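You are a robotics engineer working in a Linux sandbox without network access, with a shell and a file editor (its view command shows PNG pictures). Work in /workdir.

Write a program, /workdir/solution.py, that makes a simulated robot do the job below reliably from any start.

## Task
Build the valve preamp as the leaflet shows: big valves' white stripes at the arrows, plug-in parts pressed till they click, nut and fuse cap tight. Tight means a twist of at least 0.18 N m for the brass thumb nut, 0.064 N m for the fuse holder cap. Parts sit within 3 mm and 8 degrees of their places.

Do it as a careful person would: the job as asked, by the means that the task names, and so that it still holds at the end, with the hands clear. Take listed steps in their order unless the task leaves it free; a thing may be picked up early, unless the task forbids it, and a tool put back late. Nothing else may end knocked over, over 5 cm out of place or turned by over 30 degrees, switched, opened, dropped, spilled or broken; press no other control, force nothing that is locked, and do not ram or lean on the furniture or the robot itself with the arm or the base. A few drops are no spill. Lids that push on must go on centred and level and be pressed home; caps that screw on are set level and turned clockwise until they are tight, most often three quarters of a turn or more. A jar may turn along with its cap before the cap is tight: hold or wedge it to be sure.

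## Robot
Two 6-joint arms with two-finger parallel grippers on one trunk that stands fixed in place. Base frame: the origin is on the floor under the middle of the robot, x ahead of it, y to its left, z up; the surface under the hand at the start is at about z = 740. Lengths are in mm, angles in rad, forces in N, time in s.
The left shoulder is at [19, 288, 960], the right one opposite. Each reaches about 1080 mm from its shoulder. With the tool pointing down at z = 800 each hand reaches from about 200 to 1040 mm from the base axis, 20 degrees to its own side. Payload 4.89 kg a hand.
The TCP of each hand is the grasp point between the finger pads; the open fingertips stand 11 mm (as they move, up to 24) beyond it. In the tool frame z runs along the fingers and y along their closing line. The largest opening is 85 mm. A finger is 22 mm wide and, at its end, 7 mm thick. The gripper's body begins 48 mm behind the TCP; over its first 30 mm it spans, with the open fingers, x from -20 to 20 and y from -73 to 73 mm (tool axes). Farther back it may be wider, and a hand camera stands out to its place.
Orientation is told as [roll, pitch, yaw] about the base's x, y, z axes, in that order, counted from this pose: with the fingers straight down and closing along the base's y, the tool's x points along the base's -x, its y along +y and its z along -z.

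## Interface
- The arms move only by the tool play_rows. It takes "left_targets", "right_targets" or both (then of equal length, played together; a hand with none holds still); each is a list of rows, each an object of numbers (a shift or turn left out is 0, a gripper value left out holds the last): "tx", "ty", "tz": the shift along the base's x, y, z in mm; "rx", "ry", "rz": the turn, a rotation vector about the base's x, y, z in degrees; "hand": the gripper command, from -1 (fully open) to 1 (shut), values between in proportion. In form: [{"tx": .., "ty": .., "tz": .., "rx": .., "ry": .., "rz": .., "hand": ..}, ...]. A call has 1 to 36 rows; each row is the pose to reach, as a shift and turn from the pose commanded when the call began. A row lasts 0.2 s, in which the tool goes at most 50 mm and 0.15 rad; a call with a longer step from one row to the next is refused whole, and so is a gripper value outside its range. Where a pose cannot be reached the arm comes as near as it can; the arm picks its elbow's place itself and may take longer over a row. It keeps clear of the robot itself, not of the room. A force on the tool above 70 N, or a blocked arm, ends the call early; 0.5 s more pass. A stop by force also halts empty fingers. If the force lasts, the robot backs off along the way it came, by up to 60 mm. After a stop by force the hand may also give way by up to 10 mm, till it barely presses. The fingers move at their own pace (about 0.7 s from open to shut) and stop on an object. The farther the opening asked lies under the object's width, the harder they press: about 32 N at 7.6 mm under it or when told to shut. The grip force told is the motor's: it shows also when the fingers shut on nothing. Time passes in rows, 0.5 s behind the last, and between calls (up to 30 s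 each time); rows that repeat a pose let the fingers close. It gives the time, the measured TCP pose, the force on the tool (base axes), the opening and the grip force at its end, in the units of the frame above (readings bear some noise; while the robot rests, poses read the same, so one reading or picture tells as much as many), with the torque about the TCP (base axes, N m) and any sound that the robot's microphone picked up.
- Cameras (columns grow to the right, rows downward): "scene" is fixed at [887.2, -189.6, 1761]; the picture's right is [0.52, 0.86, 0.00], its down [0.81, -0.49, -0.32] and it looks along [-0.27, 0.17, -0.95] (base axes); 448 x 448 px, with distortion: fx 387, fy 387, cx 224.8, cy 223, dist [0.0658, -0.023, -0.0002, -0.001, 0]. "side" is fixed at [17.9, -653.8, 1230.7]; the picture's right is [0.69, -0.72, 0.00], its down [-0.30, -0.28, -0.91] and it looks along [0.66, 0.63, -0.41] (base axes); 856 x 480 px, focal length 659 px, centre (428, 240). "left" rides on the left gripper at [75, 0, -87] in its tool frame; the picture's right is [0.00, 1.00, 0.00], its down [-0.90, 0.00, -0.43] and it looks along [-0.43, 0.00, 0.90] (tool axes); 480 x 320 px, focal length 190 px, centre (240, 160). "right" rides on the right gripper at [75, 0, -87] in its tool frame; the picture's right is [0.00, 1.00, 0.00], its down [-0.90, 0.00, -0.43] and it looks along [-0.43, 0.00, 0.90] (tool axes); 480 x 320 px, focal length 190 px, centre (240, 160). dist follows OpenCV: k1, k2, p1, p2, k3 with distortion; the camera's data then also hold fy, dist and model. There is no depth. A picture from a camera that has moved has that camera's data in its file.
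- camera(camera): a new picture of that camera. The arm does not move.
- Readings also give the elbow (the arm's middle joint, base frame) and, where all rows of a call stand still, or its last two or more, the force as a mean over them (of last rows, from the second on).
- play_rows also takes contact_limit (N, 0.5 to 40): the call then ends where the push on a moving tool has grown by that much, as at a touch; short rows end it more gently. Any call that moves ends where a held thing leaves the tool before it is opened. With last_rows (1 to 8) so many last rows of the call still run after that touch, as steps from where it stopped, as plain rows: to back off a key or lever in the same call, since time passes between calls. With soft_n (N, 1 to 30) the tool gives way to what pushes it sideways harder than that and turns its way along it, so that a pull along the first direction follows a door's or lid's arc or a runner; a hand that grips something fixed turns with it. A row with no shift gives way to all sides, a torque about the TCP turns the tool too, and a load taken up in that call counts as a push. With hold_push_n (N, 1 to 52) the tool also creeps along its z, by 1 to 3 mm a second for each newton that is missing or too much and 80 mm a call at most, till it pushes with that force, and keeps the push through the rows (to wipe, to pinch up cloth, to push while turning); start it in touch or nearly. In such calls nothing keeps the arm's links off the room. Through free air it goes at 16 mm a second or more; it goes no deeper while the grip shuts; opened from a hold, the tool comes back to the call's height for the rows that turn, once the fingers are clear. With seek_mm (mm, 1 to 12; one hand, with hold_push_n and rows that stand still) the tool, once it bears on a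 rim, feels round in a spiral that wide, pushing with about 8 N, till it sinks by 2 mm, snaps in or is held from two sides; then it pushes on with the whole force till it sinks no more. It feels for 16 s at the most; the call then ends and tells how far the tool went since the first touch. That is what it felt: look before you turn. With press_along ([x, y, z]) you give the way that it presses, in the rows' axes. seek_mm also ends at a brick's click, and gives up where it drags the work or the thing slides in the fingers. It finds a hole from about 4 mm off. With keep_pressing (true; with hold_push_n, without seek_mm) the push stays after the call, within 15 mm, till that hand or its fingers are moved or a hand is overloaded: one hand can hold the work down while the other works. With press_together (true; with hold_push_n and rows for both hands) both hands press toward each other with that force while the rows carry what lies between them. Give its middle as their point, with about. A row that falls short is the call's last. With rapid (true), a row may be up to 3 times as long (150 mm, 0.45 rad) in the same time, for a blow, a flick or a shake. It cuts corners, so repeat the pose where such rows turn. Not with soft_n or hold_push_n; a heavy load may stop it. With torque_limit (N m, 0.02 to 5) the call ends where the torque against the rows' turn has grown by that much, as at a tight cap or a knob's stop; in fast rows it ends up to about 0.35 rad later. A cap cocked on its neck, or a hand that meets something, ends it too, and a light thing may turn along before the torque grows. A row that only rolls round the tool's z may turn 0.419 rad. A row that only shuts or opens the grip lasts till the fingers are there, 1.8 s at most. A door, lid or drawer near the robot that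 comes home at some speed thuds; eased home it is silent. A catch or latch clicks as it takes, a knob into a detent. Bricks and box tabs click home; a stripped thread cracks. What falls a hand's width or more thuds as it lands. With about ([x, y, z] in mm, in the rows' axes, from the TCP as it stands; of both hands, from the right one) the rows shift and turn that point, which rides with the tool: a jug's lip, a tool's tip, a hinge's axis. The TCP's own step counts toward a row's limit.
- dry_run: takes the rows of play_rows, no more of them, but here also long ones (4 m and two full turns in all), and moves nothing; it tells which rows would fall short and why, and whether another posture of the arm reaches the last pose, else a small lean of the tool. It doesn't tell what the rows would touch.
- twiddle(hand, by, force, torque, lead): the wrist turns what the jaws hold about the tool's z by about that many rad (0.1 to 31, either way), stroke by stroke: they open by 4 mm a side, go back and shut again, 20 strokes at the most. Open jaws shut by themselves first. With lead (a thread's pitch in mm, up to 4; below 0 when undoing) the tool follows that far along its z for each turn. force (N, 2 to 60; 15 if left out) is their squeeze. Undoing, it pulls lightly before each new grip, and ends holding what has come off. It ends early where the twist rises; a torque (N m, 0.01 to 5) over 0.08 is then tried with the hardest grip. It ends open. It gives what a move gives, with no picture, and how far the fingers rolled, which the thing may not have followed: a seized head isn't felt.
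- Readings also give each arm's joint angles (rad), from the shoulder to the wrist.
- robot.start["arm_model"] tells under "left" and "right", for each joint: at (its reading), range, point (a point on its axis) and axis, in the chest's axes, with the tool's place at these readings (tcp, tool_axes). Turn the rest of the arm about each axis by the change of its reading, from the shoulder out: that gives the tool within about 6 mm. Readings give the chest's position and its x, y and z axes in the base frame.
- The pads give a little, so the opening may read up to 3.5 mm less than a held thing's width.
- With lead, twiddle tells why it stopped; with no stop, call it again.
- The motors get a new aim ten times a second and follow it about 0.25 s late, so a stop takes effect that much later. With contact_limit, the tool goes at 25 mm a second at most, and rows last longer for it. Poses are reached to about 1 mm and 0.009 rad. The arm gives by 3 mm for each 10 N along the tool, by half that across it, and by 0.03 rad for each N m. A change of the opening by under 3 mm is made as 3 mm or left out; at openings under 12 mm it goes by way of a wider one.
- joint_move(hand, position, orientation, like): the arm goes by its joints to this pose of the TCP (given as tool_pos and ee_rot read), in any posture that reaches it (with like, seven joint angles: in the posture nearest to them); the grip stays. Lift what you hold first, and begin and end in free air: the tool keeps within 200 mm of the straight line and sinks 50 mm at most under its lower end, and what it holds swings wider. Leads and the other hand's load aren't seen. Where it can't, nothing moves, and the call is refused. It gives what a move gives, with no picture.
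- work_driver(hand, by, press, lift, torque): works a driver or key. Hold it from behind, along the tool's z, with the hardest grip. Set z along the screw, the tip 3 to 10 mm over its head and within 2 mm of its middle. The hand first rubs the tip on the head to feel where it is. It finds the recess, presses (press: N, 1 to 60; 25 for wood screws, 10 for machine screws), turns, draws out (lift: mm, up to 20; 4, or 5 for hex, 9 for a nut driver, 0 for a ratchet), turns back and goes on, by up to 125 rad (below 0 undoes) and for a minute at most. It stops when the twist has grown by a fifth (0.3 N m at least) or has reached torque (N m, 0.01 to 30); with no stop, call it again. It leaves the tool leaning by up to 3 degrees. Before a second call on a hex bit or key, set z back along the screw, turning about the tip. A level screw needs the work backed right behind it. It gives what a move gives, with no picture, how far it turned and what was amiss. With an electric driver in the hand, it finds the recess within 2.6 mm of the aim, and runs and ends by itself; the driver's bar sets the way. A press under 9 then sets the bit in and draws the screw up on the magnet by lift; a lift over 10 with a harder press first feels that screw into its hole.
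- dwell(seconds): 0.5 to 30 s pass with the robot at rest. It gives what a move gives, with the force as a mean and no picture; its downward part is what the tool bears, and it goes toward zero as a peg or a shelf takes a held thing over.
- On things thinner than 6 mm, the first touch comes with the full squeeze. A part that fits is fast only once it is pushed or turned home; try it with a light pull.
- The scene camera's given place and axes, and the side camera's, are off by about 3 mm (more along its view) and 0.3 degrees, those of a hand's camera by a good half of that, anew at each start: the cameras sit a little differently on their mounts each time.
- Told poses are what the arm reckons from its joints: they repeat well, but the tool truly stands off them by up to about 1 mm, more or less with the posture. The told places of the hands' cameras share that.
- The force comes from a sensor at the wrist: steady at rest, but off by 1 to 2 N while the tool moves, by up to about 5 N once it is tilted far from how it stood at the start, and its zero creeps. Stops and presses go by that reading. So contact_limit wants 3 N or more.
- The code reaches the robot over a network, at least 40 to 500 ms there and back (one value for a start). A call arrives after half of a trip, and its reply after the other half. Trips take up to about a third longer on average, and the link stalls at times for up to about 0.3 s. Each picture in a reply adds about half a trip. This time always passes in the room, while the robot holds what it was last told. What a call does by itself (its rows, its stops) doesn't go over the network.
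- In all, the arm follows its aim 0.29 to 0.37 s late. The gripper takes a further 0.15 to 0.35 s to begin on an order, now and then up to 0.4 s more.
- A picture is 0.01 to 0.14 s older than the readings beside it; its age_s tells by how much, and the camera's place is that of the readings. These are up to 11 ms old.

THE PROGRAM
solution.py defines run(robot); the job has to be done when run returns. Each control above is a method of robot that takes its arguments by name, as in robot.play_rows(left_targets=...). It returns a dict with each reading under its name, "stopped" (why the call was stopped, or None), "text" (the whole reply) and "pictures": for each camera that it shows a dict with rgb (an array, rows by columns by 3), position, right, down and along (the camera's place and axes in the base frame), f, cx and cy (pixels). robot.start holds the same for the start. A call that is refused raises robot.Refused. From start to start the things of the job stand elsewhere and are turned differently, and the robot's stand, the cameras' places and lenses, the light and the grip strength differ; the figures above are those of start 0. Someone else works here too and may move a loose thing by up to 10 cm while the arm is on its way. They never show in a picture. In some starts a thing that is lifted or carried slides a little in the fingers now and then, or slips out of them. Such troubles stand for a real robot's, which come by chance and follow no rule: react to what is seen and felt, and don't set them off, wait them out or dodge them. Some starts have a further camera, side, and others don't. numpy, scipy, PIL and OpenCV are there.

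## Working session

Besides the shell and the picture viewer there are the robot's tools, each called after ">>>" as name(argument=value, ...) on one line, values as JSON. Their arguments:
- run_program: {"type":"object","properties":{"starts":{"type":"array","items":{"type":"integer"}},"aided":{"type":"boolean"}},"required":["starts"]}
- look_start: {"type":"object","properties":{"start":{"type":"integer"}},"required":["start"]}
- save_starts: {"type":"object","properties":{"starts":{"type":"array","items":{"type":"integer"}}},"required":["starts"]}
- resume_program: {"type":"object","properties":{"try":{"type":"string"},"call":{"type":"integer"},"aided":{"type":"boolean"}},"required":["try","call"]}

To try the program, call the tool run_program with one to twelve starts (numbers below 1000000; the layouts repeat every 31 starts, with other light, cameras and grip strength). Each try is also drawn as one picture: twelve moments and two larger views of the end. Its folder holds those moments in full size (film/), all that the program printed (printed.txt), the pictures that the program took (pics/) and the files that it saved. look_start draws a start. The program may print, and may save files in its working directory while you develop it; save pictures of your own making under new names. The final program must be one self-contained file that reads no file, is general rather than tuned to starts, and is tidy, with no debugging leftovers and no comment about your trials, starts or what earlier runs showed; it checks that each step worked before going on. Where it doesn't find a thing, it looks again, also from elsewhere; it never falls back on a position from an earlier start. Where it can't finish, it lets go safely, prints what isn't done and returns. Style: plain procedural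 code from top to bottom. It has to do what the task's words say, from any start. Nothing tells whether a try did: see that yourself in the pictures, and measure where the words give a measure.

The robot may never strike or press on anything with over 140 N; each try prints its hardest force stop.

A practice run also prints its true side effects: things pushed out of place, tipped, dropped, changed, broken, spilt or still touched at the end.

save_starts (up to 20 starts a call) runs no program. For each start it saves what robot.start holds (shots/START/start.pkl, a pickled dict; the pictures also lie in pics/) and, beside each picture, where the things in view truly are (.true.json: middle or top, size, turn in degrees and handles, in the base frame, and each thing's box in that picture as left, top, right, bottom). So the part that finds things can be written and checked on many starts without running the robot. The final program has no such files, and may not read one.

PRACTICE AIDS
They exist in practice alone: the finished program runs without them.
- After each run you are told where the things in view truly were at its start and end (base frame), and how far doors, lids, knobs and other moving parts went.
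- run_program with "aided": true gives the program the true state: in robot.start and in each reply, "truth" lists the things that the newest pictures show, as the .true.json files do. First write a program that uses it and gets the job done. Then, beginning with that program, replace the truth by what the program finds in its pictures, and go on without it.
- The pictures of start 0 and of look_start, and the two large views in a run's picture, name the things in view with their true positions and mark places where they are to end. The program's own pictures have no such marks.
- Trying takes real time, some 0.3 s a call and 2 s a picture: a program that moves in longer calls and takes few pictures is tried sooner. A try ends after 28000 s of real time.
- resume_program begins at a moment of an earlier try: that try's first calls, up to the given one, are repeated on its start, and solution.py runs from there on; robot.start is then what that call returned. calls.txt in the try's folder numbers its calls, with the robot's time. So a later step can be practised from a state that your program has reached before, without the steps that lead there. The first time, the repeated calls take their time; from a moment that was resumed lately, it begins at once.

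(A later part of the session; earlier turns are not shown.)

```bash
cd /workdir; cat src/10_base.py src/60_room.py src/70_taking.py
```

```text
"""Builds the valve preamp with two arms. Lengths are in mm, angles in rad, forces in N."""
from functools import lru_cache
from itertools import product
from types import SimpleNamespace

import cv2
import numpy as np
from scipy.spatial import cKDTree
from scipy.spatial.transform import Rotation

HANDS = ("left", "right")
OTHER = {"left": "right", "right": "left"}
OUTWARD = {"left": 1, "right": -1}
UP = np.array([0.0, 0.0, 1.0])
TOOL_DOWN = np.diag([-1.0, 1.0, -1.0])
CAMERA_IN_TOOL = np.array([75.0, 0.0, -87.0])
RING = np.array([[np.cos(a), np.sin(a), 0] for a in np.arange(12) * np.pi / 6])
CORNERS = np.array(list(product((-1.0, 1.0), repeat=3)))
FULL_OPENING = 85.0
TABLE_Z, MAT_Z, DECK_Z = 740.0, 749.0, 797.0

cell = SimpleNamespace()
Trouble = RuntimeError


# ---------------------------------------------------------------- geometry

def norm(v):
    return np.linalg.norm(v, axis=-1)


def unit(v):
    v = np.asarray(v, float)
    return v / (norm(v)[..., None] + 1e-12)


def turn(rotation_vector):
    return cv2.Rodrigues(np.asarray(rotation_vector, float))[0]


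def turn_between(a, b):
    return Rotation.from_matrix(b @ a.T).as_rotvec()


def heading(angle):
    return np.array([np.cos(angle), np.sin(angle), 0.0])


def wrap(angle):
    return (angle + np.pi) % (2 * np.pi) - np.pi


def frame(z, x=(0.6, 0.8, 0.01)):
    """Axes with the given z, and with x as near to the given one as can be."""
    z = unit(z)
    x = unit(x - z * np.dot(x, z))
    return np.column_stack([x, np.cross(z, x), z])


def placed(pose, points):
    """Points of a level thing with the pose (x, y, z, yaw), in the base frame."""
    return np.asarray(points, float) @ turn(UP * pose[3]).T + pose[:3]


def local(pose, points):
    return (points - pose[:3]) @ turn(UP * pose[3])


def lattice(*ranges):
    return np.stack(np.meshgrid(*ranges, indexing="ij"), -1).astype(float)


def box_surface(low, high, gap):
    points = lattice(*(np.linspace(a, b, int(np.ceil((b - a) / gap)) + 1) for a, b in zip(low, high))).reshape(-1, 3)
    return points[(np.isclose(points, low) | np.isclose(points, high)).any(1)]


def search(score, guess, spread, rounds=8, count=80):
    """The numbers near a guess that score best, and that score. score takes many sets of numbers at once."""
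    best, spread = np.array(guess, float), np.array(spread, float)
    for _ in range(rounds):
        trials = best + np.vstack([0 * spread, spread * cell.dice.normal(size=(count, len(best)))])
        leaders = trials[np.argsort(-score(trials))[:count // 8]]
        best, spread = (leaders[0] + leaders.mean(0)) / 2, 0.4 * spread + 0.6 * leaders.std(0)
    return best, score(best[None])[0]


# ---------------------------------------------------------------- the arms

def tool_pose(hand):
    angles = cell.reading[hand + "_ee_rot"]
    return np.array(cell.reading[hand + "_tool_pos"], float), Rotation.from_euler("xyz", angles).as_matrix() @ TOOL_DOWN


def opening_of(hand):
    return cell.reading[hand + "_gripper_width"]


def joints_of(hand):
    return np.delete(cell.reading[hand + "_joint angles"], 2)


def forward(hand, joints):
    """The tool's position and axes at these joint angles, and a point and the axis of each joint."""
    model = cell.arms[hand]
    rot, shift = np.array(cell.reading["chest axes"], float).T, np.array(cell.reading["chest position"], float)
    points, axes = [], []
    for angle, i in zip(joints, (0, 1, 3, 4, 5, 6)):
        point, axis = np.array(model["point"][i]), unit(model["axis"][i])
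        points.append(rot @ point + shift)
        axes.append(rot @ axis)
        rot = rot @ turn(axis * (angle - model["at"][i]))
        shift = points[-1] - rot @ point
    return rot @ model["tcp"] + shift, rot @ np.array(model["tool_axes"]).T, np.array(points), np.array(axes)


def inverse(hand, position, rot):
    """Joint angles for a tool pose with the elbow up, and whether the arm reaches it with something to spare."""
    joints = np.array([0.0, 0.3, 1.5, 1.8, np.pi / 2, 0.0])
    away = position - forward(hand, joints)[2][0]
    joints[0] = -OUTWARD[hand] * np.arctan2(away[1], away[0]) - 0.25
    twist = forward(hand, joints)[1].T @ rot
    joints[5] = -OUTWARD[hand] * np.arctan2(twist[1, 0] - twist[0, 1], twist[0, 0] + twist[1, 1])
    for _ in range(40):
        at, at_rot, points, axes = forward(hand, joints)
        error = np.r_[(position - at) / 300, turn_between(at_rot, rot)]
        if norm(error) < 1e-4:
            break
        jacobian = np.hstack([np.cross(axes, at - points) / 300, axes]).T
        step = jacobian.T @ np.linalg.solve(jacobian @ jacobian.T + 1e-3 * np.eye(6), error)
        joints += step / max(1, np.abs(step).max() / 0.4)
    joints[5] = wrap(joints[5])
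    low, high = np.delete(cell.arms[hand]["range"], 2, 0).T
    spare = np.array([0.1, 0.1, 0.25, 0.1, 0.1, 0.03])
    return joints, norm(error) < 1e-3 and (joints > low + spare).all() and (joints < high - spare).all()


def as_row(shift=(0, 0, 0), rotation=(0, 0, 0), opening=None):
    row = dict(zip(("tx", "ty", "tz", "rx", "ry", "rz"), map(float, np.r_[shift, np.degrees(rotation)])))
    if opening is not None:
        row["hand"] = float(np.clip(1 - 2 * opening / FULL_OPENING, -1, 1))
    return row


def play(rows, **options):
    """Play rows for one or both hands and tell why they stopped early. Notices a part that has left the fingers."""
    cell.reading = cell.robot.play_rows(**{hand + "_targets": rows[hand] for hand in rows}, **options)
    for hand, part in list(cell.held.items()):
        if opening_of(hand) < part.width / 2:
            del cell.held[hand]
            cell.lost.append(tool_pose(hand)[0])
            raise Trouble(f"the {part.kind} slipped out of the fingers")
    return cell.reading["stopped"]


def set_grip(hand, opening):
    play({hand: [as_row(opening=opening)]})


def shift_by(hand, shift, step=25, **options):
    count = int(np.ceil(norm(shift) / step + 1e-6))
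    return play({hand: [as_row(shift * (i + 1) / count) for i in range(count)]}, **options)


def way_to(hand, position, rot):
    """The tool's pose along a straight way, turning in the direction that the wrist's range allows."""
    start, start_rot = tool_pose(hand)
    rotation = turn_between(start_rot, rot)
    first = joints_of(hand)
    last = inverse(hand, position, rot)[0] if norm(rotation) > 0.15 or (abs(first[5]) > 2.7 and norm(position - start) > 70) else None

    def pose_at(share):
        if last is None or share >= 1:
            return start + (position - start) * share, turn(rotation * share) @ start_rot
        return start + (position - start) * share, forward(hand, first + (last - first) * share)[1]
    return pose_at


def rows_to(targets, opening=None, pace=1.0):
    ways = {hand: way_to(hand, np.asarray(position, float), rot) for hand, (position, rot) in targets.items()}
    count = 1
    for way in ways.values():
        poses = [way(share) for share in np.linspace(0, 1, 9)]
        steps = [max(norm(b[0] - a[0]) / 60, norm(turn_between(a[1], b[1])) / 0.3) for a, b in zip(poses, poses[1:])]
        count = min(34, max(count, int(np.ceil(8 * max(steps) / pace))))
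    shares = list(np.arange(1, count + 1) / count) + [1.0]
    rows = {}
    for hand, way in ways.items():
        start, start_rot = tool_pose(hand)
        rows[hand] = [as_row(at - start, turn_between(start_rot, rot), opening) for at, rot in map(way, shares)]
    return rows


def move(targets, opening=None, pace=1.0):
    """Take one or both hands straight to their poses through free air; tell whether they got there."""
    if play(rows_to(targets, opening, pace), rapid=True):
        raise Trouble("a move through free air was stopped")
    return all(norm(tool_pose(hand)[0] - position) < 5 and norm(turn_between(tool_pose(hand)[1], rot)) < 0.05
               for hand, (position, rot) in targets.items())


def align(hand, position, rot):
    """Bring the tool to a nearby pose as exactly as the arm can."""
    for _ in range(3):
        move({hand: (position, rot)}, pace=0.4)
        if norm(tool_pose(hand)[0] - position) < 0.5:
            break


def can_reach(hand, poses):
    """Ask the robot whether the hand can go through these poses without meeting its own body."""
    (start, start_rot), rows, rotation = tool_pose(hand), [], np.zeros(3)
    for position, rot in [*map(way_to(hand, *poses[0]), np.linspace(0, 1, 13)[1:]), *poses[1:]]:
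        short = turn_between(start_rot, rot)
        rotation = min(short, short - 2 * np.pi * unit(short), key=lambda way: norm(way - rotation))
        rows.append(as_row(position - start, rotation))
    return "every row is in reach" in cell.robot.dry_run(**{hand + "_targets": rows})["text"]


def park(hand):
    position, rot = tool_pose(hand)
    goal = np.array([430.0, 520.0 * OUTWARD[hand], 1080.0])
    if norm(position - goal) > 20:
        if position[2] < 980:
            move({hand: (np.r_[position[:2], 1000], rot)})
        move({hand: (goal, TOOL_DOWN)})


# ---------------------------------------------------------------- the gripper's shape

def fingertip(opening):
    """How far the fingertips stand beyond the TCP at this opening."""
    return np.sqrt(57.5 ** 2 - (opening / 2 - 5.7) ** 2) - 33


def finger_links(opening):
    """Pads and links as bars: both ends (y, z), half the thickness and half the width (x)."""
    side, tip = opening / 2, fingertip(opening)
    swing = np.arcsin((side - 5.7) / 57.5) - 0.7
    inner, outer = (side + 7.5, tip - 45), (side + 25, tip - 51.5)
    elbow = (30.6 + 31.7 * np.cos(swing + 0.12), -83.5 - 31.7 * np.sin(swing + 0.12))
    bars = [((side + 3.6, tip), (side + 3.6, tip - 38), 3.6, 11), ((side + 7, tip - 18), (side + 14, tip - 46), 4, 8),
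            ((side + 2, tip - 43), (side + 31, tip - 51), 6, 13.5), ((12.7, -77), inner, 6, 19.5),
            (elbow, outer, 6, 13.5)]
    return [((s * a[0], a[1]), (s * b[0], b[1]), thick, wide) for a, b, thick, wide in bars for s in (-1, 1)]


def gripper_blocks(opening):
    """Fingers, palm, camera and wrist as blocks in the tool's frame: middle, axes, half sizes, rounding about their z."""
    blocks = []
    for a, b, thick, wide in finger_links(opening):
        along = np.r_[0, np.subtract(b, a)]
        blocks.append((np.r_[0, a] + along / 2, frame(along, (1, 0, 0)), np.array([wide, thick, norm(along) / 2]), 0))
    body = [((0, 0, -75), (20, 38, 15), 0), ((66, 0, -100), (32, 24, 24), 0), ((0, 0, -110), (0, 0, 38), 40), ((0, 0, -220), (0, 0, 80), 50)]
    return blocks + [(np.array(middle, float), np.eye(3), np.array(half, float), rounding) for middle, half, rounding in body]


def block_surface(block, gap, margin=0.0):
    middle, axes, half, rounding = block
    half = half + margin + [rounding, rounding, 0]
    return box_surface(-half, half, gap) @ axes.T + middle


# ---------------------------------------------------------------- room to move

# Heights over the chassis: of a seated part's foot, and of the rim that its foot passes on the way there.
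SEATING = dict(pad=(0, 54), transformer=(4, 54), disc=(34, 54), nut=(39.5, 54), fuse=(0, 19), cap=(12, 19), rectifier=(1, 12),
               output=(1, 12), capacitor=(0, 12), small=(2, 9), knob=(4, 14), shield=(0, 58))


def seated_part(kind, site):
    return make_part(kind, placed(cell.chassis, [*SITES[site], SEATING[kind][0] + LENGTH[kind] / 2]), UP)


def seated_parts():
    return [seated_part(kind, site) for kind, site in cell.seated]


def held_part(hand):
    position, rot = tool_pose(hand)
    return moved(cell.held[hand], rot, position)


@lru_cache(maxsize=None)
def revolved(profile):
    """Points about 3 mm apart on the surface that a profile of heights and radii sweeps about the z axis."""
    rings = []
    for a, b in zip(profile, profile[1:]):
        for height, radius in np.linspace(a, b, int(norm(np.subtract(b, a)) / 3) + 2):
            rings += [radius * heading(angle) + height * UP for angle in np.linspace(0, 2 * np.pi, int(radius * 2) + 1, endpoint=False)]
    return np.array(rings)


def part_surface(part):
    profile = [(0, 0)] + [pair for h0, h1, r0, r1, *_ in SECTIONS[part.kind] for pair in ((h0, r0), (h1, r1))] + [(LENGTH[part.kind], 0)]
    return revolved(tuple(profile)) @ frame(part.axis).T + along_part(part, 0)


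def block_of(part):
    return part.middle, frame(part.axis), np.array([0, 0, LENGTH[part.kind] / 2]), RADIUS[part.kind]


def obstacles(without=None):
    """Points on everything that stands on the table, but for one part."""
    chassis = [box_surface((-150, -85, -48), (150, 85, 0), 4)]
    chassis += [revolved(((0, radius), (height, radius), (height, 0))) + [*SITES[site], 0] for site, (radius, height) in FITTINGS.items()]
    stands = [revolved(((0, radius), (height, radius), (height, 0))) + [u, v, 0] for u, v, radius, height in STANDS]
    sheet = leaflet_points(*lattice(np.linspace(-1, 1, 60) * (LEAFLET_HALF + 3), np.linspace(-5, LEAFLET_HEIGHT, 40)).reshape(-1, 2).T)
    parts = [part_surface(part) for part in cell.loose + seated_parts() if part is not without]
    mat = stands + [edge[0] for edge in rectangle(*MAT_HALF, -2, 3)]
    return np.concatenate([placed(cell.chassis, np.concatenate(chassis)), placed(cell.mat, np.concatenate(mat)),
                           placed(cell.leaflet, sheet - [0, 4, 0])] + parts)


def room_for(position, rot, blocks, cloud):
    """The least distance, up to 30 mm, between blocks that ride with the tool and the points of a cloud or the ground."""
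    points = (cloud - position) @ rot
    points = points[(np.abs(points[:, 0]) < 130) & (np.abs(points[:, 1]) < 110) & (points[:, 2] < 150)]
    room = 30.0
    for middle, axes, half, rounding in blocks:
        near = points[np.abs(points[:, 2] - middle[2]) < np.abs(axes[2]) @ half + rounding + room]
        beyond = np.abs((near - middle) @ axes) - half
        aside = np.hypot(*np.maximum(beyond[:, :2], 0).T) + np.minimum(beyond[:, :2].max(1), 0) - rounding
        gaps = np.hypot(np.maximum(aside, 0), np.maximum(beyond[:, 2], 0)) + np.minimum(np.maximum(aside, beyond[:, 2]), 0)
        room = gaps.min(initial=room)
    tips = np.concatenate([middle + CORNERS * half @ axes.T for middle, axes, half, _ in blocks[:4]]) @ rot.T + position
    return min(room, 3 * (tips[:, 2] - ground_height(tips)).min() + 3)


def arm_fits(hand, position, rot, cloud):
    """Whether the arm reaches this pose with its wrist and forearm well clear of everything."""
    joints, reached = inverse(hand, position, rot)
    points = forward(hand, joints)[2]
    links = np.vstack([points[4], np.linspace(points[3], points[2], 5)])
    return reached and links[:, 2].min() > MAT_Z + 90 and min(norm(cloud - link).min() for link in links) > 85


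def travel(hand, position, rot, opening=None):
    """Take a hand, and what it holds, to a pose in free air: straight if there is room, else up, across and down."""
    cloud, (start, start_rot) = obstacles(), tool_pose(hand)
    blocks = gripper_blocks(opening_of(hand)) + gripper_blocks(opening or opening_of(hand))[:10]
    if hand in cell.held:
        blocks.append(block_of(cell.held[hand]))
    way = way_to(hand, position, rot)
    count = 2 + int(norm(position - start) / 20 + norm(turn_between(start_rot, rot)) / 0.3)
    rots = [way(share)[1] for share in np.linspace(0, 1, count)]
    needed = min(22, min(room_for(*pose, blocks, cloud) for pose in ((start, start_rot), (position, rot))) - 2)
    for height in (0, 860, 900, 940, 980, 1030, 1080):
        first, last = (np.r_[end[:2], max(end[2], height)] for end in (start, position))
        if all(room_for(*pose, blocks, cloud) > (needed if height == 0 else 22) for pose in zip(np.linspace(first, last, count), rots)):
            break
    pace = 0.7 if hand in cell.held else 1.0
    if first[2] > start[2] + 1:
        move({hand: (first, start_rot)}, pace=pace)
    if last[2] > position[2] + 1:
        move({hand: (last, rot)}, opening, pace)
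    return move({hand: (position, rot)}, opening, pace)


# ---------------------------------------------------------------- keeping track of the loose parts

def hand_for(point):
    return "left" if point[1] > 0 else "right"


def look_at_table(hand):
    view = look(hand)
    weigh_colours(view)
    return view


def look_from(hand, spots, side, lowest):
    """Pictures from over these spots, each from as low as there is room."""
    park(OTHER[hand])
    cloud, blocks, views = obstacles(), gripper_blocks(FULL_OPENING), []
    for spot in spots:
        poses = [looking_pose(hand, spot, side, lowest + rise) for rise in (0, 25, 55, 90, 140, 210)]
        travel(hand, *next((pose for pose in poses if room_for(*pose, blocks, cloud) > 25), poses[-1]), FULL_OPENING)
        views.append(look_at_table(hand))
    return views


def look_around(hand, part):
    """Three close pictures of a part: from two opposite sides, which are its ends if it lies, and from between them."""
    lying = part.axis[2] < 0.8
    along = unit(part.axis * [1, 1, 0]) if lying else heading(cell.mat[3] + np.pi / 2)
    side = np.cross(along, UP)
    side, reach = side * np.sign(side @ tool_pose(hand)[1][:, 0] + 1e-6), 90 + lying * LENGTH[part.kind] / 3
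    spots = [part.middle + ahead * along + aside * side for ahead, aside in ((-reach, 20), (reach, 20), (0, 95))]
    return look_from(hand, spots, side, 830 if lying else 850)


def loose_parts(kind):
    return [part for part in cell.loose if part.kind == kind and not part.missed]


def known_parts():
    return [part for part in cell.loose if not part.missed] + seated_parts() + [held_part(hand) for hand in cell.held]


def update_parts(views, point=None):
    """Check the loose parts around a point against new pictures, and look for those that are no longer where they were."""
    for i, part in enumerate(cell.loose):
        if not part.missed and (point is None or norm(part.middle - point) < 110):
            fit = settle(part, views, 2, 0.08)
            if fit.score > SURE:
                cell.loose[i] = fit
            else:
                part.missed = True
                cell.lost.append(part.middle)
    for part in find_parts(views, known_parts(), point):
        stale = [old for old in cell.loose if old.missed and old.kind == part.kind]
        forget(min(stale, key=lambda old: norm(old.middle - part.middle), default=None))
        cell.loose.append(part)


def forget(part):
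    cell.loose = [other for other in cell.loose if other is not part]


def search_for(kind):
    """Look around each place where a part was lost and then, if there is none of this kind, all over the table."""
    while cell.lost:
        point = np.r_[cell.lost.pop()[:2], MAT_Z]
        if len(known_parts()) < sum(COUNTS.values()):
            views = look_from(hand_for(point), point + RING[::2] * 120, heading(cell.mat[3]), 890)
            others = list(cell.lost)
            update_parts(views, point)
            cell.lost = others
    for height in (945, 1000):
        if not loose_parts(kind):
            for hand in HANDS:
                park(hand)
            views = survey_views(height)
            for view in views:
                weigh_colours(view)
            update_parts(views)
    if not loose_parts(kind):
        raise Trouble(f"the {kind} was not found")


# ---------------------------------------------------------------- taking a part and putting it down

# For a grip from the top: the part's width and how far the fingertips may reach down it.
# For a grip from the side, which leaves the top free for the other hand: heights over the foot, with the widths there.
GRIPS = dict(pad=(56, (5, 3), ()), transformer=(56.5, (22, 17), ((4, 57),)), disc=(50, (9, 6), ()), nut=(25, (11, 8, 6), ((-3, 25),)),
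             fuse=(6.3, (10, 7), ((7, 6.3),)), cap=(22, (15, 11, 8), ((-1, 22),)), rectifier=(32, (22,), ((21.5, 30.5), (65, 42))),
             output=(28.2, (26, 20), ((21.5, 30.5), (44, 28.2))), capacitor=(24.4, (18, 13), ((10, 24.4), (3, 24.4))),
             small=(20.8, (24, 19), ((18, 20.8), (13, 20.8))), shield=(28.5, (20, 14), ((24, 28.5), (10, 28.5))),
             knob=(29, (13, 9, 6.5), ((-4, 29),)))


def grip_at(part, height, rot, width, inset, gap, cost):
    """A grip with the part's axis, at this height, so far in from the fingertips; the open fingers leave this gap."""
    position = along_part(part, height) - rot[:, 2] * (fingertip(width) - inset)
    return SimpleNamespace(kind=part.kind, middle=part.middle, position=position, rot=rot, width=width, gap=gap, cost=cost,
                           opening=min(width + 2 * gap, FULL_OPENING))


def top_grips(part, slants, reference=(1, 0, 0), count=24):
    width, depths, _ = GRIPS[part.kind]
    for angle, slant, (rank, depth), gap in product(np.arange(count) * 2 * np.pi / count, slants, enumerate(depths), (7, 4.5, 3)):
        rot = frame(-part.axis, reference) @ turn(UP * angle) @ turn([0, slant, 0])
        yield grip_at(part, LENGTH[part.kind] - depth + 4, rot, width, 4, gap, 1.2 * rank + 7 * abs(slant))


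def side_grips(part, places):
    for roll, slant, way, (rank, (height, width)), inset, gap in product(
            np.radians([0, -12, 12, -25, 25, -38, 38]), np.radians([0, -12, 12, -25, -38]), (-1, 1), enumerate(places), (9, 4.5), (7, 4.5, 3)):
        across = turn(part.axis * roll) @ frame(part.axis, -UP)[:, 0]
        rot = frame(across * np.cos(slant) - part.axis * np.sin(slant), way * part.axis)
        yield grip_at(part, height, rot, width, min(inset, width / 2 - 0.5), gap, 3 + 0.7 * rank + 4 * abs(slant) + 0.8 * (inset < 9))


def any_places(kind):
    """Heights and widths for side grips all along a part, from its middle outward; they serve only to move it."""
    heights = LENGTH[kind] * np.array([0.5, 0.65, 0.35, 0.8, 0.2, 0.95, 0.05])
    return [(height, 2 * max(radius_at(kind, height + rise) for rise in range(-9, 10))) for height in heights]


def rate_grips(grips, cloud):
    """The grips from best to worst, by the room that they leave the fingers."""
    blocks = lru_cache(maxsize=None)(lambda shut, opening: gripper_blocks(shut)[:2] + gripper_blocks(opening))
    for grip in grips:
        grip.room = min(room_for(grip.position, grip.rot, blocks(grip.width, grip.opening), cloud), grip.gap)
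        grip.merit = 1.5 * min(grip.room, 3.5) + 0.5 * grip.room - grip.cost
    return sorted(grips, key=lambda grip: -grip.merit)


def backed_off(position, rot, distance):
    return position - rot[:, 2] * distance, rot


def plan_grip(part, places):
    """The best grip on a loose part that one of the arms can take, by the top or at these places on its side."""
    grips = list(top_grips(part, np.radians([0, -12, 12, -24, 24, -35, 35]))) if part.axis[2] > 0.4 else []
    grips += list(side_grips(part, places)) if part.axis[2] < 0.8 else []
    grips = [grip for grip in grips if grip.rot[2, 2] < -0.68]
    for grip in grips:
        grip.cost += 3 * np.arccos(min(1, -grip.rot[2, 2])) + 0.1 * (grip.rot[:, 0] @ unit(part.middle * [1, 1, 0]))
        grip.cost += sum(2.5 for old in cell.failed if norm(old.position - grip.position) < 6 and abs(old.rot[:, 1] @ grip.rot[:, 1]) > 0.98)
    cloud, refused = obstacles(part), []
    for grip in rate_grips(grips, cloud[norm(cloud - part.middle) < 380]):
        for hand in (hand_for(part.middle), OTHER[hand_for(part.middle)]):
            poses = [backed_off(grip.position, grip.rot, 60), (grip.position, grip.rot)]
            like_refused = any(hand == other and norm(rot[:, 2] - grip.rot[:, 2]) < 0.05 and rot[:, 0] @ grip.rot[:, 0] > 0.5
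                               for other, rot in refused)
            if not like_refused and all(arm_fits(hand, *pose, cloud) for pose in poses):
                park(OTHER[hand])
                if can_reach(hand, poses):
                    grip.hand = hand
                    return grip
                refused.append((hand, grip.rot))
    raise Trouble(f"the {part.kind} is out of reach")


def force_along(hand):
    return -np.dot(cell.reading[hand + "_wrist_force"], tool_pose(hand)[1][:, 2])


def relax(hand):
    """Draw back until the tool barely presses."""
    if force_along(hand) > 3:
        shift_by(hand, -0.3 * (force_along(hand) - 1) * tool_pose(hand)[1][:, 2])


def feel_towards(hand, goal, limit):
    """Go slowly to a point, or as far as the first touch; tell by how much the tool stays short of it."""
    for _ in range(3):
        before = tool_pose(hand)[0]
        if not shift_by(hand, goal - before, contact_limit=limit) or heard("snap") or norm(tool_pose(hand)[0] - before) < 1:
            break
    return (goal - tool_pose(hand)[0]) @ tool_pose(hand)[1][:, 2]


def heard(sound):
    return any(sound in line for line in cell.reading["text"].split("\n") if line.startswith("heard"))


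def close_on(hand, part, grip):
    """Go straight in from where the hand stands, feeling for anything in the way, and shut the fingers on the part."""
    short = feel_towards(hand, grip.position, 6)
    if short < 4:
        relax(hand)
        set_grip(hand, 0)
    if short >= 4 or abs(opening_of(hand) - grip.width) > 4.5:
        cell.failed.append(grip)
        set_grip(hand, grip.opening)
        shift_by(hand, -50 * grip.rot[:, 2])
        raise Trouble(f"the {part.kind} was not gripped")
    position, rot = tool_pose(hand)
    held = moved(part, rot.T, -rot.T @ position)
    cell.held[hand] = changed(held, middle=held.middle * [1, 0, 1], axis=unit(held.axis * [1, 0, 1]), width=opening_of(hand), stripe=None)


def look_closely(part):
    """The part as close pictures show it now."""
    update_parts(look_around(hand_for(part.middle), part), part.middle)
    fresh = min(loose_parts(part.kind), key=lambda other: norm(other.middle - part.middle), default=None)
    if fresh is None or norm(fresh.middle - part.middle) > 25:
        raise Trouble(f"the {part.kind} has moved")
    return fresh


def take(part, grip):
    """Take a part with this grip, unless a last picture from just before it shows that it has gone."""
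    hand = grip.hand
    reach = max((part_surface(part) - grip.position) @ -grip.rot[:, 2]) + fingertip(grip.opening)
    travel(hand, *backed_off(grip.position, grip.rot, reach + 22), grip.opening)
    views = [look_at_table(hand)]
    fit = refine(part, views, [1.5, 1.5, 0.5], 0.02)
    part.doubted = not part.doubted and (rate_fit(fit, views) < 0.5 or norm(fit.middle - part.middle) > 4)
    if part.doubted:
        raise Trouble(f"the {part.kind} may have moved")
    close_on(hand, part, grip)
    forget(part)
    shift_by(hand, 60 * UP, 12)
    return hand


def ease_of(part):
    """Which part of a kind comes first: one that is in the way on the chassis, then one that stands free."""
    room = cKDTree(obstacles(part)).query(part_surface(part))[0].min()
    return 50 * (ground_height(part.middle) > MAT_Z) + 5 * part.axis[2] + min(room, 12)


def pick_up(kind):
    """Take a part of this kind so that it can be fitted; one that is hemmed in is first moved into the open."""
    search_for(kind)
    part = look_closely(max(loose_parts(kind), key=ease_of))
    grip = plan_grip(part, GRIPS[kind][2])
    if grip.room < 1 and part.axis[2] < 0.8:
        other = plan_grip(part, any_places(kind))
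        if other.room > grip.room + 1:
            part = look_closely(put_down(take(part, other)))
            grip = plan_grip(part, GRIPS[kind][2])
    return take(part, grip)


def held_by_top(hand):
    return cell.held[hand].axis[2] < -0.7


def put_down(hand):
    """Set what a hand holds on a free spot of the mat: upright if it is held by the top, else lying."""
    park(OTHER[hand])
    part, cloud, upright = cell.held[hand], obstacles(), held_by_top(hand)
    spots = placed(cell.mat, lattice(np.arange(-360, 361, 15), np.arange(-105, 106, 15), [0]).reshape(-1, 3))
    merits = np.minimum(cKDTree(cloud[:, :2]).query(spots[:, :2])[0], LENGTH[part.kind] / 2 + 20) - 0.04 * norm(spots - tool_pose(hand)[0])
    merits -= 100 * ((ground_height(spots) > MAT_Z) | (norm(spots[:, :2]) < 350) | (spots[:, 1] * OUTWARD[hand] < -200))
    blocks, choices = gripper_blocks(part.width + 14) + [block_of(part)], []
    for spot, way in product(spots[np.argsort(-merits)[:40:3]], RING):
        rot = frame(UP, way) @ frame(part.axis, (1, 0, 0)).T if upright else frame(way, -UP) @ frame(part.axis, UP).T
        position = spot + UP * (LENGTH[part.kind] / 2 if upright else RADIUS[part.kind]) - rot @ part.middle
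        choices.append((room_for(position + 6 * UP, rot, blocks, cloud) + rot[:, 0] @ tool_pose(hand)[1][:, 0], position, rot))
    for _, position, rot in sorted(choices, key=lambda choice: -choice[0]):
        if arm_fits(hand, position, rot, cloud) and can_reach(hand, [(position + 30 * UP, rot), (position, rot)]):
            travel(hand, position + 30 * UP, rot)
            feel_towards(hand, position - 8 * UP, 4)
            cell.loose.append(held_part(hand))
            let_go(hand, part.width + 14, 60)
            return cell.loose[-1]
    raise Trouble(f"no free spot for the {part.kind} is within reach")


def let_go(hand, opening, distance):
    relax(hand)
    del cell.held[hand]
    set_grip(hand, opening)
    shift_by(hand, -distance * tool_pose(hand)[1][:, 2])


def may_roll_off(part):
    ends = local(cell.table, part.middle + np.outer((-70, 70), unit(np.cross(part.axis, UP))))
    return part.axis[2] < 0.3 and (ends[:, 0].max() > 0 or ends[:, 1].min() < 0)


def secure_parts():
    """Move into the middle of the mat what lies where it could roll off the table."""
    for part in [part for part in cell.loose if not part.missed and may_roll_off(part)][:1]:
        part = look_closely(part)
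        put_down(take(part, plan_grip(part, any_places(part.kind))))
        secure_parts()
```

```bash
cd /workdir; cat src/75_in_hand.py src/80_fitting.py src/90_job.py
```

```text
# ---------------------------------------------------------------- a part in the hand


def slanting(hand):
    """The direction of a hand's fingers when the two hands meet."""
    return unit([0, -OUTWARD[hand], -1])


def meeting_point():
    """A place over the front of the mat where the two hands can meet, just clear of what stands there."""
    point = np.clip(placed(cell.mat, [0, -90, 0]), (470, -100, 0), (620, 100, 2000))
    cloud = obstacles()
    return np.r_[point[:2], cloud[norm(cloud[:, :2] - point[:2]) < 130, 2].max(initial=830) + 100]


def carried_along(view, before, after):
    """The view as it would be had the camera gone along with a tool from one pose to another."""
    rot = after[1] @ before[1].T
    return dict(view, eye=after[0] + rot @ (view["eye"] - before[0]), axes=view["axes"] @ rot.T)


def refit_held(hand, views, spread):
    """Fit the held part to pictures of it. The pads keep it midway between them, so it is loose only in their plane."""
    part, rot = held_part(hand), tool_pose(hand)[1]
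    shifts = ((0, 0), (1, 0), (-1, 0), (0, 1), (0, -1), (0, 2.2))
    starts = [changed(part, middle=part.middle + rot @ [x, 0, z] * spread) for x, z in shifts]
    doubt = 0.004 if held_by_top(hand) else 0.012
    return max((refine(start, views, [spread, 0.4, spread], [0.04 * spread, 0.01], (4, 2.5, 1.5, 1, 0.7), rot) for start in starts),
               key=lambda fit: fit.found - doubt * norm(fit.middle - part.middle))


def hold_as(hand, part):
    position, rot = tool_pose(hand)
    cell.held[hand] = moved(part, rot.T, -rot.T @ position)


def base_brightness(part, view):
    """Directions from a big valve's axis, a degree apart on the side that a view shows, and how bright its base is there."""
    outward = np.array([heading(angle) for angle in np.radians(np.arange(-70, 71))]) @ frame(part.axis, view["eye"] - part.middle).T
    points = np.array([along_part(part, height) + 15.2 * outward for height in np.linspace(15, 29, 8)])
    return outward, np.log(np.percentile(sample(view["image"], project(view, points)).min(2), 30, axis=0) + 15)


def stripe_in_turn(part, views):
    """Roughly the direction of the white stripe of a valve that was turned before a camera; glints do not turn with it."""
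    outward, bright = map(np.array, zip(*(base_brightness(part, view) for view in views)))
    bright = cv2.blur(bright - np.sort(bright, 0)[1], (15, 1)) * np.hanning(301)[80:221]
    i, j = np.unravel_index(bright.argmax(), bright.shape)
    if bright[i, j] < 0.45:
        raise Trouble(f"the stripe of the {part.kind} was not seen")
    return unit(np.maximum(bright[i] - 0.7 * bright[i, j], 0) @ outward[i])


def stripe_in_front(part, view, front):
    """The direction of a valve's stripe that faces roughly to the front: midway between its two sharp edges."""
    outward, bright = base_brightness(part, view)
    slope = np.roll(bright, -4) - np.roll(bright, 4)
    contrast = np.sqrt(np.maximum(np.roll(slope, 10), 0) * np.maximum(-np.roll(slope, -10), 0)) * (outward @ front > 0.85)
    if contrast.max() < 0.15:
        raise Trouble(f"the stripe of the {part.kind} was not seen")
    near = outward @ outward[contrast.argmax()] > 0.98
    return unit((np.maximum(contrast - 0.5 * contrast.max(), 0) * near) @ outward)


def show(hand):
    """Turn the held part before the other hand's camera to see how it sits in the fingers."""
    watcher, part, point = OTHER[hand], cell.held[hand], meeting_point()
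    way, towards = slanting(hand), slanting(watcher)
    position = point - way * part.middle[2]
    rots = [frame(way, towards) @ turn(UP * angle) for angle in np.radians([45, 135, 225, 315])]
    rots = sorted((rot for rot in rots if inverse(hand, position, rot)[1]), key=lambda rot: inverse(hand, position, rot)[0][5])
    if abs(joints_of(hand)[5] - inverse(hand, position, rots[0])[0][5]) > np.pi:
        rots.reverse()
    station = point - towards * (norm(part_surface(part)[:, :2]).max() + 35), frame(towards, way)
    if norm(tool_pose(watcher)[0] - point) < 330:
        move({watcher: backed_off(*station, 100)}, FULL_OPENING)
    travel(hand, position, rots[0])
    travel(watcher, *backed_off(*station, 100), FULL_OPENING)
    move({watcher: station})
    shots = []
    for rot in rots:
        move({hand: (position, rot)})
        view = look(watcher)
        hide_fingers(view, hand)
        shots.append((dict(view, foreign=True), tool_pose(hand)))
    views = [carried_along(view, pose, tool_pose(hand)) for view, pose in shots]
    move({watcher: backed_off(*station, 100)})
    fit = refit_held(hand, views, 3)
    if fit.found < 0.3:
        fit = max(fit, refit_held(hand, views, 8), key=lambda fit: fit.found)
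    if fit.found < 0.18:
        raise Trouble(f"the {part.kind} could not be made out in the fingers")
    views = [dict(shifted(view, fit.slack), free=np.ones_like(view["free"])) for view in views]
    if part.kind in ENDS and part.kind != "small" and not held_by_top(hand):
        fit = right_way_round(fit, views)
    if part.kind in KEYED and held_by_top(hand):
        fit.stripe = stripe_in_turn(fit, views) @ tool_pose(hand)[1]
    hold_as(hand, fit)


def hand_over(giver):
    """Let the other hand take a part, held from the side, by its top; gives that hand."""
    taker, point, held = OTHER[giver], meeting_point(), cell.held[giver]
    rot = frame(-slanting(taker), slanting(giver)) @ frame(held.axis, UP).T
    move({giver: (point - rot @ held.middle, rot)}, pace=0.7)
    position, rot = tool_pose(giver)
    part = held_part(giver)
    cloud = np.concatenate([block_surface(block, 3) for block in gripper_blocks(opening_of(giver))[:-1]]) @ rot.T + position
    grips = list(top_grips(part, [0], slanting(giver), 4))
    for grip in grips:
        grip.cost += 1 - grip.rot[:, 0] @ tool_pose(taker)[1][:, 0]
    grip = next((grip for grip in rate_grips(grips, cloud) if grip.room > -1 and inverse(taker, grip.position, grip.rot)[1]), None)
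    if grip is None:
        put_down(giver)
        raise Trouble(f"the top of the {part.kind} was not free for the other hand")
    move({taker: backed_off(grip.position, grip.rot, 110)}, grip.opening)
    move({taker: backed_off(grip.position, grip.rot, 35)})
    close_on(taker, part, grip)
    let_go(giver, held.width + 14, 110)
    return taker


# ---------------------------------------------------------------- putting a part in its place

PLUG_IN = ("rectifier", "output", "capacitor", "small", "knob", "shield")
TALL = ("fuse", "rectifier", "output", "capacitor", "small", "shield")
TIGHT = dict(nut=0.3, cap=0.09)


def relocate_chassis(view):
    """Fit the chassis to a picture taken over it, leaving out what the parts cover; if it has gone, find it anew."""
    view = dict(view, free=view["free"].copy())
    for part in seated_parts() + [held_part(hand) for hand in cell.held]:
        paint(view["free"], view, rings_of(part, 2), 0)
    pose, found = fit_edges(lambda x: [(view, *edges_at(CHASSIS_EDGES, x))], cell.chassis, (2, 2, 0.05, 0.01), (3, 2, 1.5, 1, 0.7))
    if found < 0.25:
        calibrate(OTHER[view["hand"]], (950, 1000))
        raise Trouble("the chassis has moved")
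    cell.chassis = pose


def pose_over(hand, site, height, yaw):
    """The tool's pose that holds its part upright with the foot this high over a site, turned to this yaw."""
    part = cell.held[hand]
    rot = frame(UP, heading(yaw)) @ frame(part.axis, (1, 0, 0) if part.stripe is None else part.stripe).T
    return placed(cell.chassis, [*SITES[site], height]) - rot @ along_part(part, 0), rot


def choose_yaw(hand, site):
    """The yaw at which to seat the held part: a big valve's stripe has to face the arrow, any other wants room."""
    part, cloud = cell.held[hand], obstacles()
    if part.stripe is None:
        yaws, costs = cell.chassis[3] + np.arange(24) * np.pi / 12, np.zeros(24)
    else:
        yaws, costs = cell.chassis[3] - np.pi / 2 + np.array([0, 0.13, -0.13]), np.array([0, 20, 20])
    poses = [pose_over(hand, site, SEATING[part.kind][0] + 6, yaw) for yaw in yaws]
    blocks = gripper_blocks(part.width + 12)
    merits = [min(room_for(*pose, blocks, cloud), 12) - 0.3 * abs(inverse(hand, *pose)[0][5]) for pose in poses] - costs
    for i in np.argsort(-merits):
        if arm_fits(hand, *poses[i], cloud):
            return yaws[i]
    raise Trouble(f"the place of the {part.kind} is out of reach")


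def foot_height(hand):
    return along_part(held_part(hand), 0)[2] - DECK_Z


def lower(hand, height):
    """Lower the held part until its foot is at this height or bears on something; tell whether it clicked."""
    feel_towards(hand, tool_pose(hand)[0] + UP * (height - foot_height(hand)), 4)
    return heard("snap")


def push(hand, force, rows, **options):
    play({hand: [as_row()] * rows}, hold_push_n=force, press_along=[0, 0, -1], **options)
    return heard("snap")


def bring_to_site(hand, site):
    """Hold the part a little over the rim of its site, as judged from a picture of both."""
    kind = cell.held[hand].kind
    park(OTHER[hand])
    yaw = choose_yaw(hand, site)
    travel(hand, *pose_over(hand, site, SEATING[kind][1] + 30, yaw))
    view = look(hand)
    relocate_chassis(view)
    if kind not in TALL:
        fit = refit_held(hand, [view], 1.5)
        if fit.found > 0.18:
            hold_as(hand, fit)
    align(hand, *pose_over(hand, site, SEATING[kind][1] + 10, yaw))


def turn_to_arrow(hand, site):
    """Leave a big valve standing in its socket, see from the front how its stripe is turned, and take it anew to set that right."""
    held, front = cell.held[hand], heading(cell.chassis[3] - np.pi / 2)
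    part = moved(seated_part(held.kind, site), np.eye(3), UP)
    cell.loose.append(part)
    let_go(hand, held.width + 12, 50)
    view = look_from(hand, [part.middle + 125 * front], front, 880)[0]
    stripe, cloud = stripe_in_front(refine(part, [view], [1, 1, 1], 0.005), view, front), obstacles(part)
    grips = [grip for grip in top_grips(part, [0]) if abs(inverse(hand, grip.position, grip.rot)[0][5]) < 2.4]
    for grip in grips:
        grip.cost += 0.2 * norm(turn_between(tool_pose(hand)[1], grip.rot))
    grip = rate_grips(grips, cloud)[0]
    travel(hand, *backed_off(grip.position, grip.rot, 50), grip.opening)
    align(hand, *backed_off(grip.position, grip.rot, 35))
    close_on(hand, part, grip)
    forget(part)
    cell.held[hand].stripe = stripe @ tool_pose(hand)[1]
    move({hand: pose_over(hand, site, foot_height(hand), cell.chassis[3] - np.pi / 2)}, pace=0.3)


def seat(hand, site, again):
    """Lower the held part into its site, feeling for the way in where it bears on the rim, and press it home."""
    kind = cell.held[hand].kind
    goal = dict(nut=48, cap=15).get(kind, SEATING[kind][0])
    bring_to_site(hand, site)
    clicked = lower(hand, goal - 1)
    # A big valve that stays up is most likely standing on its key, so it is looked at again before any feeling about.
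    for _ in range(2 if again or kind not in KEYED else 0):
        if not clicked and foot_height(hand) > goal + 4.5:
            clicked = push(hand, 9, 5, seek_mm=4) or lower(hand, goal - 1)
    inside = foot_height(hand) < goal + (6 if kind in PLUG_IN else 4.5)
    if inside and kind in KEYED and not clicked:
        turn_to_arrow(hand, site)
    for force in (24, 29):
        if kind in PLUG_IN and inside and not clicked:
            clicked = push(hand, force, 9)
    if not (clicked if kind in PLUG_IN else inside):
        shift_by(hand, UP * (SEATING[kind][1] + 30 - foot_height(hand)), 10)
        raise Trouble(f"the {kind} did not go home")
    let_go(hand, cell.held[hand].width + 12, 25 + LENGTH[kind] - cell.held[hand].middle[2])
    cell.seated.append((kind, site))


def roll(hand, angle, step, **options):
    """Turn the tool clockwise about its own axis."""
    count, axis = int(np.ceil(abs(angle) / step)), tool_pose(hand)[1][:, 2]
    return play({hand: [as_row(rotation=axis * angle * (i + 1) / count) for i in range(count)]}, **options)


def take_upright(hand, kind, site, height):
    """Stand the open fingers round a nut or a cap on its thread, with the wrist wound back for a long stroke."""
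    width, depths, _ = GRIPS[kind]
    position = placed(cell.chassis, [*SITES[site], height + LENGTH[kind] - depths[0] + fingertip(width)])
    joints = inverse(hand, position, TOOL_DOWN)[0]
    rot = frame(-UP, forward(hand, np.r_[joints[:5], 2.7 * OUTWARD[hand]])[1][:, 0])
    travel(hand, position + 45 * UP, rot, width + 12)
    relocate_chassis(look(hand))
    position[:2] = placed(cell.chassis, [*SITES[site], 0])[:2]
    align(hand, position + 20 * UP, rot)
    feel_towards(hand, position, 5)


def twist(hand, kind, angle):
    """Screw on by this angle at the most, and tell whether the part has taken the twist that makes it tight."""
    cell.reading = cell.robot.twiddle(hand=hand, by=angle, force=15, torque=TIGHT[kind], lead=1.0)
    return "rose to the torque" in (cell.reading["stopped"] or "")


def tighten_nut(hand):
    """Run the nut down in long strokes and, when it binds, twist it tight."""
    width = GRIPS["nut"][0]
    take_upright(hand, "nut", "bolt", 41)
    position, rot = tool_pose(hand)
    for _ in range(16):
        set_grip(hand, 0)
        if abs(opening_of(hand) - width) > 3:
            return False
        position[:2] = tool_pose(hand)[0][:2]
        if roll(hand, 5.2, 0.4, hold_push_n=3, torque_limit=0.12) and twist(hand, "nut", 3):
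            return True
        set_grip(hand, width + 11)
        move({hand: (position, rot)})
        align(hand, position, rot)
    return False


def tighten_cap(hand):
    take_upright(hand, "cap", "fuse", 14)
    return any(twist(hand, "cap", 14) for _ in range(3))


def tighten(hand, kind):
    park(OTHER[hand])
    tight = tighten_nut(hand) if kind == "nut" else tighten_cap(hand)
    set_grip(hand, GRIPS[kind][0] + 14)
    shift_by(hand, 50 * UP)
    if not tight:
        raise Trouble(f"the {kind} did not come tight")


def sits_in_place(part, views):
    fit = refine(part, views, [1.5, 1.5, 1.5], 0.01)
    return fit.found > 0.2 and norm(fit.middle - part.middle) < 3


def check_seated(hand, kind, site):
    """See that a part sits in its place; if it shows elsewhere instead, it is loose again."""
    part = seated_part(kind, site)
    if not sits_in_place(part, [look(hand)]):
        views = look_around(hand, part)
        if not sits_in_place(part, views):
            cell.seated.remove((kind, site))
            strays = [stray for stray in find_parts(views, known_parts(), part.middle) if stray.kind == kind]
            if strays and norm(strays[0].middle - part.middle) > 5:
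                cell.loose.append(strays[0])
                raise Trouble(f"the {kind} did not stay in its place")
            cell.seated.append((kind, site))


def install(kind, site, again):
    """Bring a part to its site and fasten it there, going on from where an earlier attempt was broken off."""
    hand = hand_for(seated_part(kind, site).middle)
    if (kind, site) not in cell.seated:
        hand = next(iter(cell.held), None) or pick_up(kind)
        if not held_by_top(hand):
            show(hand)
            hand = hand_over(hand)
        if kind in TALL or again:
            show(hand)
        seat(hand, site, again)
    if kind in TIGHT:
        tighten(hand, kind)
    check_seated(hand, kind, site)


# ---------------------------------------------------------------- the job

STEPS = [("pad", "bolt"), ("transformer", "bolt"), ("disc", "bolt"), ("nut", "bolt"), ("fuse", "fuse"), ("cap", "fuse"),
         ("rectifier", "rect"), ("output", "out1"), ("output", "out2"), ("capacitor", "filter1"), ("capacitor", "filter2"),
         ("small", "input1"), ("small", "input2"), ("knob", "gain"), ("shield", "input1"), ("shield", "input2")]


def take_stock():
    """Find the bench, the leaflet and all the parts."""
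    find_bench()
    park("right")
    views = survey_views(915)
    fit_mat(views)
    measure_grey(views)
    find_table(views)
    find_leaflet(views)
    for view in views:
        weigh_colours(view)
    update_parts(views)


def draw_back():
    """Open the empty hands a little and take them out of the way, and lift the one that holds a part."""
    if len(cell.held) == 2:
        giver = next(hand for hand in HANDS if not held_by_top(hand))
        let_go(giver, opening_of(giver) + 14, 110)
    for hand in sorted(HANDS, key=lambda hand: hand in cell.held):
        if hand in cell.held:
            shift_by(hand, UP * max(960 - tool_pose(hand)[0][2], 1))
        else:
            if cell.reading[hand + "_gripper_force"] > 3:
                set_grip(hand, opening_of(hand) + 12)
            if norm(tool_pose("left")[0] - tool_pose("right")[0]) < 200:
                shift_by(hand, -100 * tool_pose(hand)[1][:, 2])
            park(hand)


def free_hands():
    draw_back()
    for hand in list(cell.held):
        put_down(hand)


def persist(work, attempts):
    """Try a piece of work until it is done; every third attempt begins with empty hands. Tell whether it got done."""
    for attempt in range(attempts):
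        try:
            if attempt:
                draw_back() if attempt % 3 else free_hands()
            work(attempt > 0)
            return True
        except (Trouble, cell.robot.Refused) as trouble:
            print(trouble)
    return False


def run(robot):
    vars(cell).update(robot=robot, reading=robot.start, arms=robot.start["arm_model"], dice=np.random.default_rng(1),
                      mount={hand: np.zeros(6) for hand in HANDS}, grey={}, loose=[], seated=[], held={}, lost=[], failed=[])
    undone = list(STEPS)
    if persist(lambda again: take_stock(), 2):
        persist(lambda again: (free_hands() if again else None, secure_parts()), 4)
        while undone and persist(lambda again: install(*undone[0], again), 8):
            undone.pop(0)
    persist(lambda again: (free_hands(), draw_back()), 3)
    print("not done: " + ", ".join(f"{kind} at {site}" for kind, site in undone) if undone else "the preamp is built")
```

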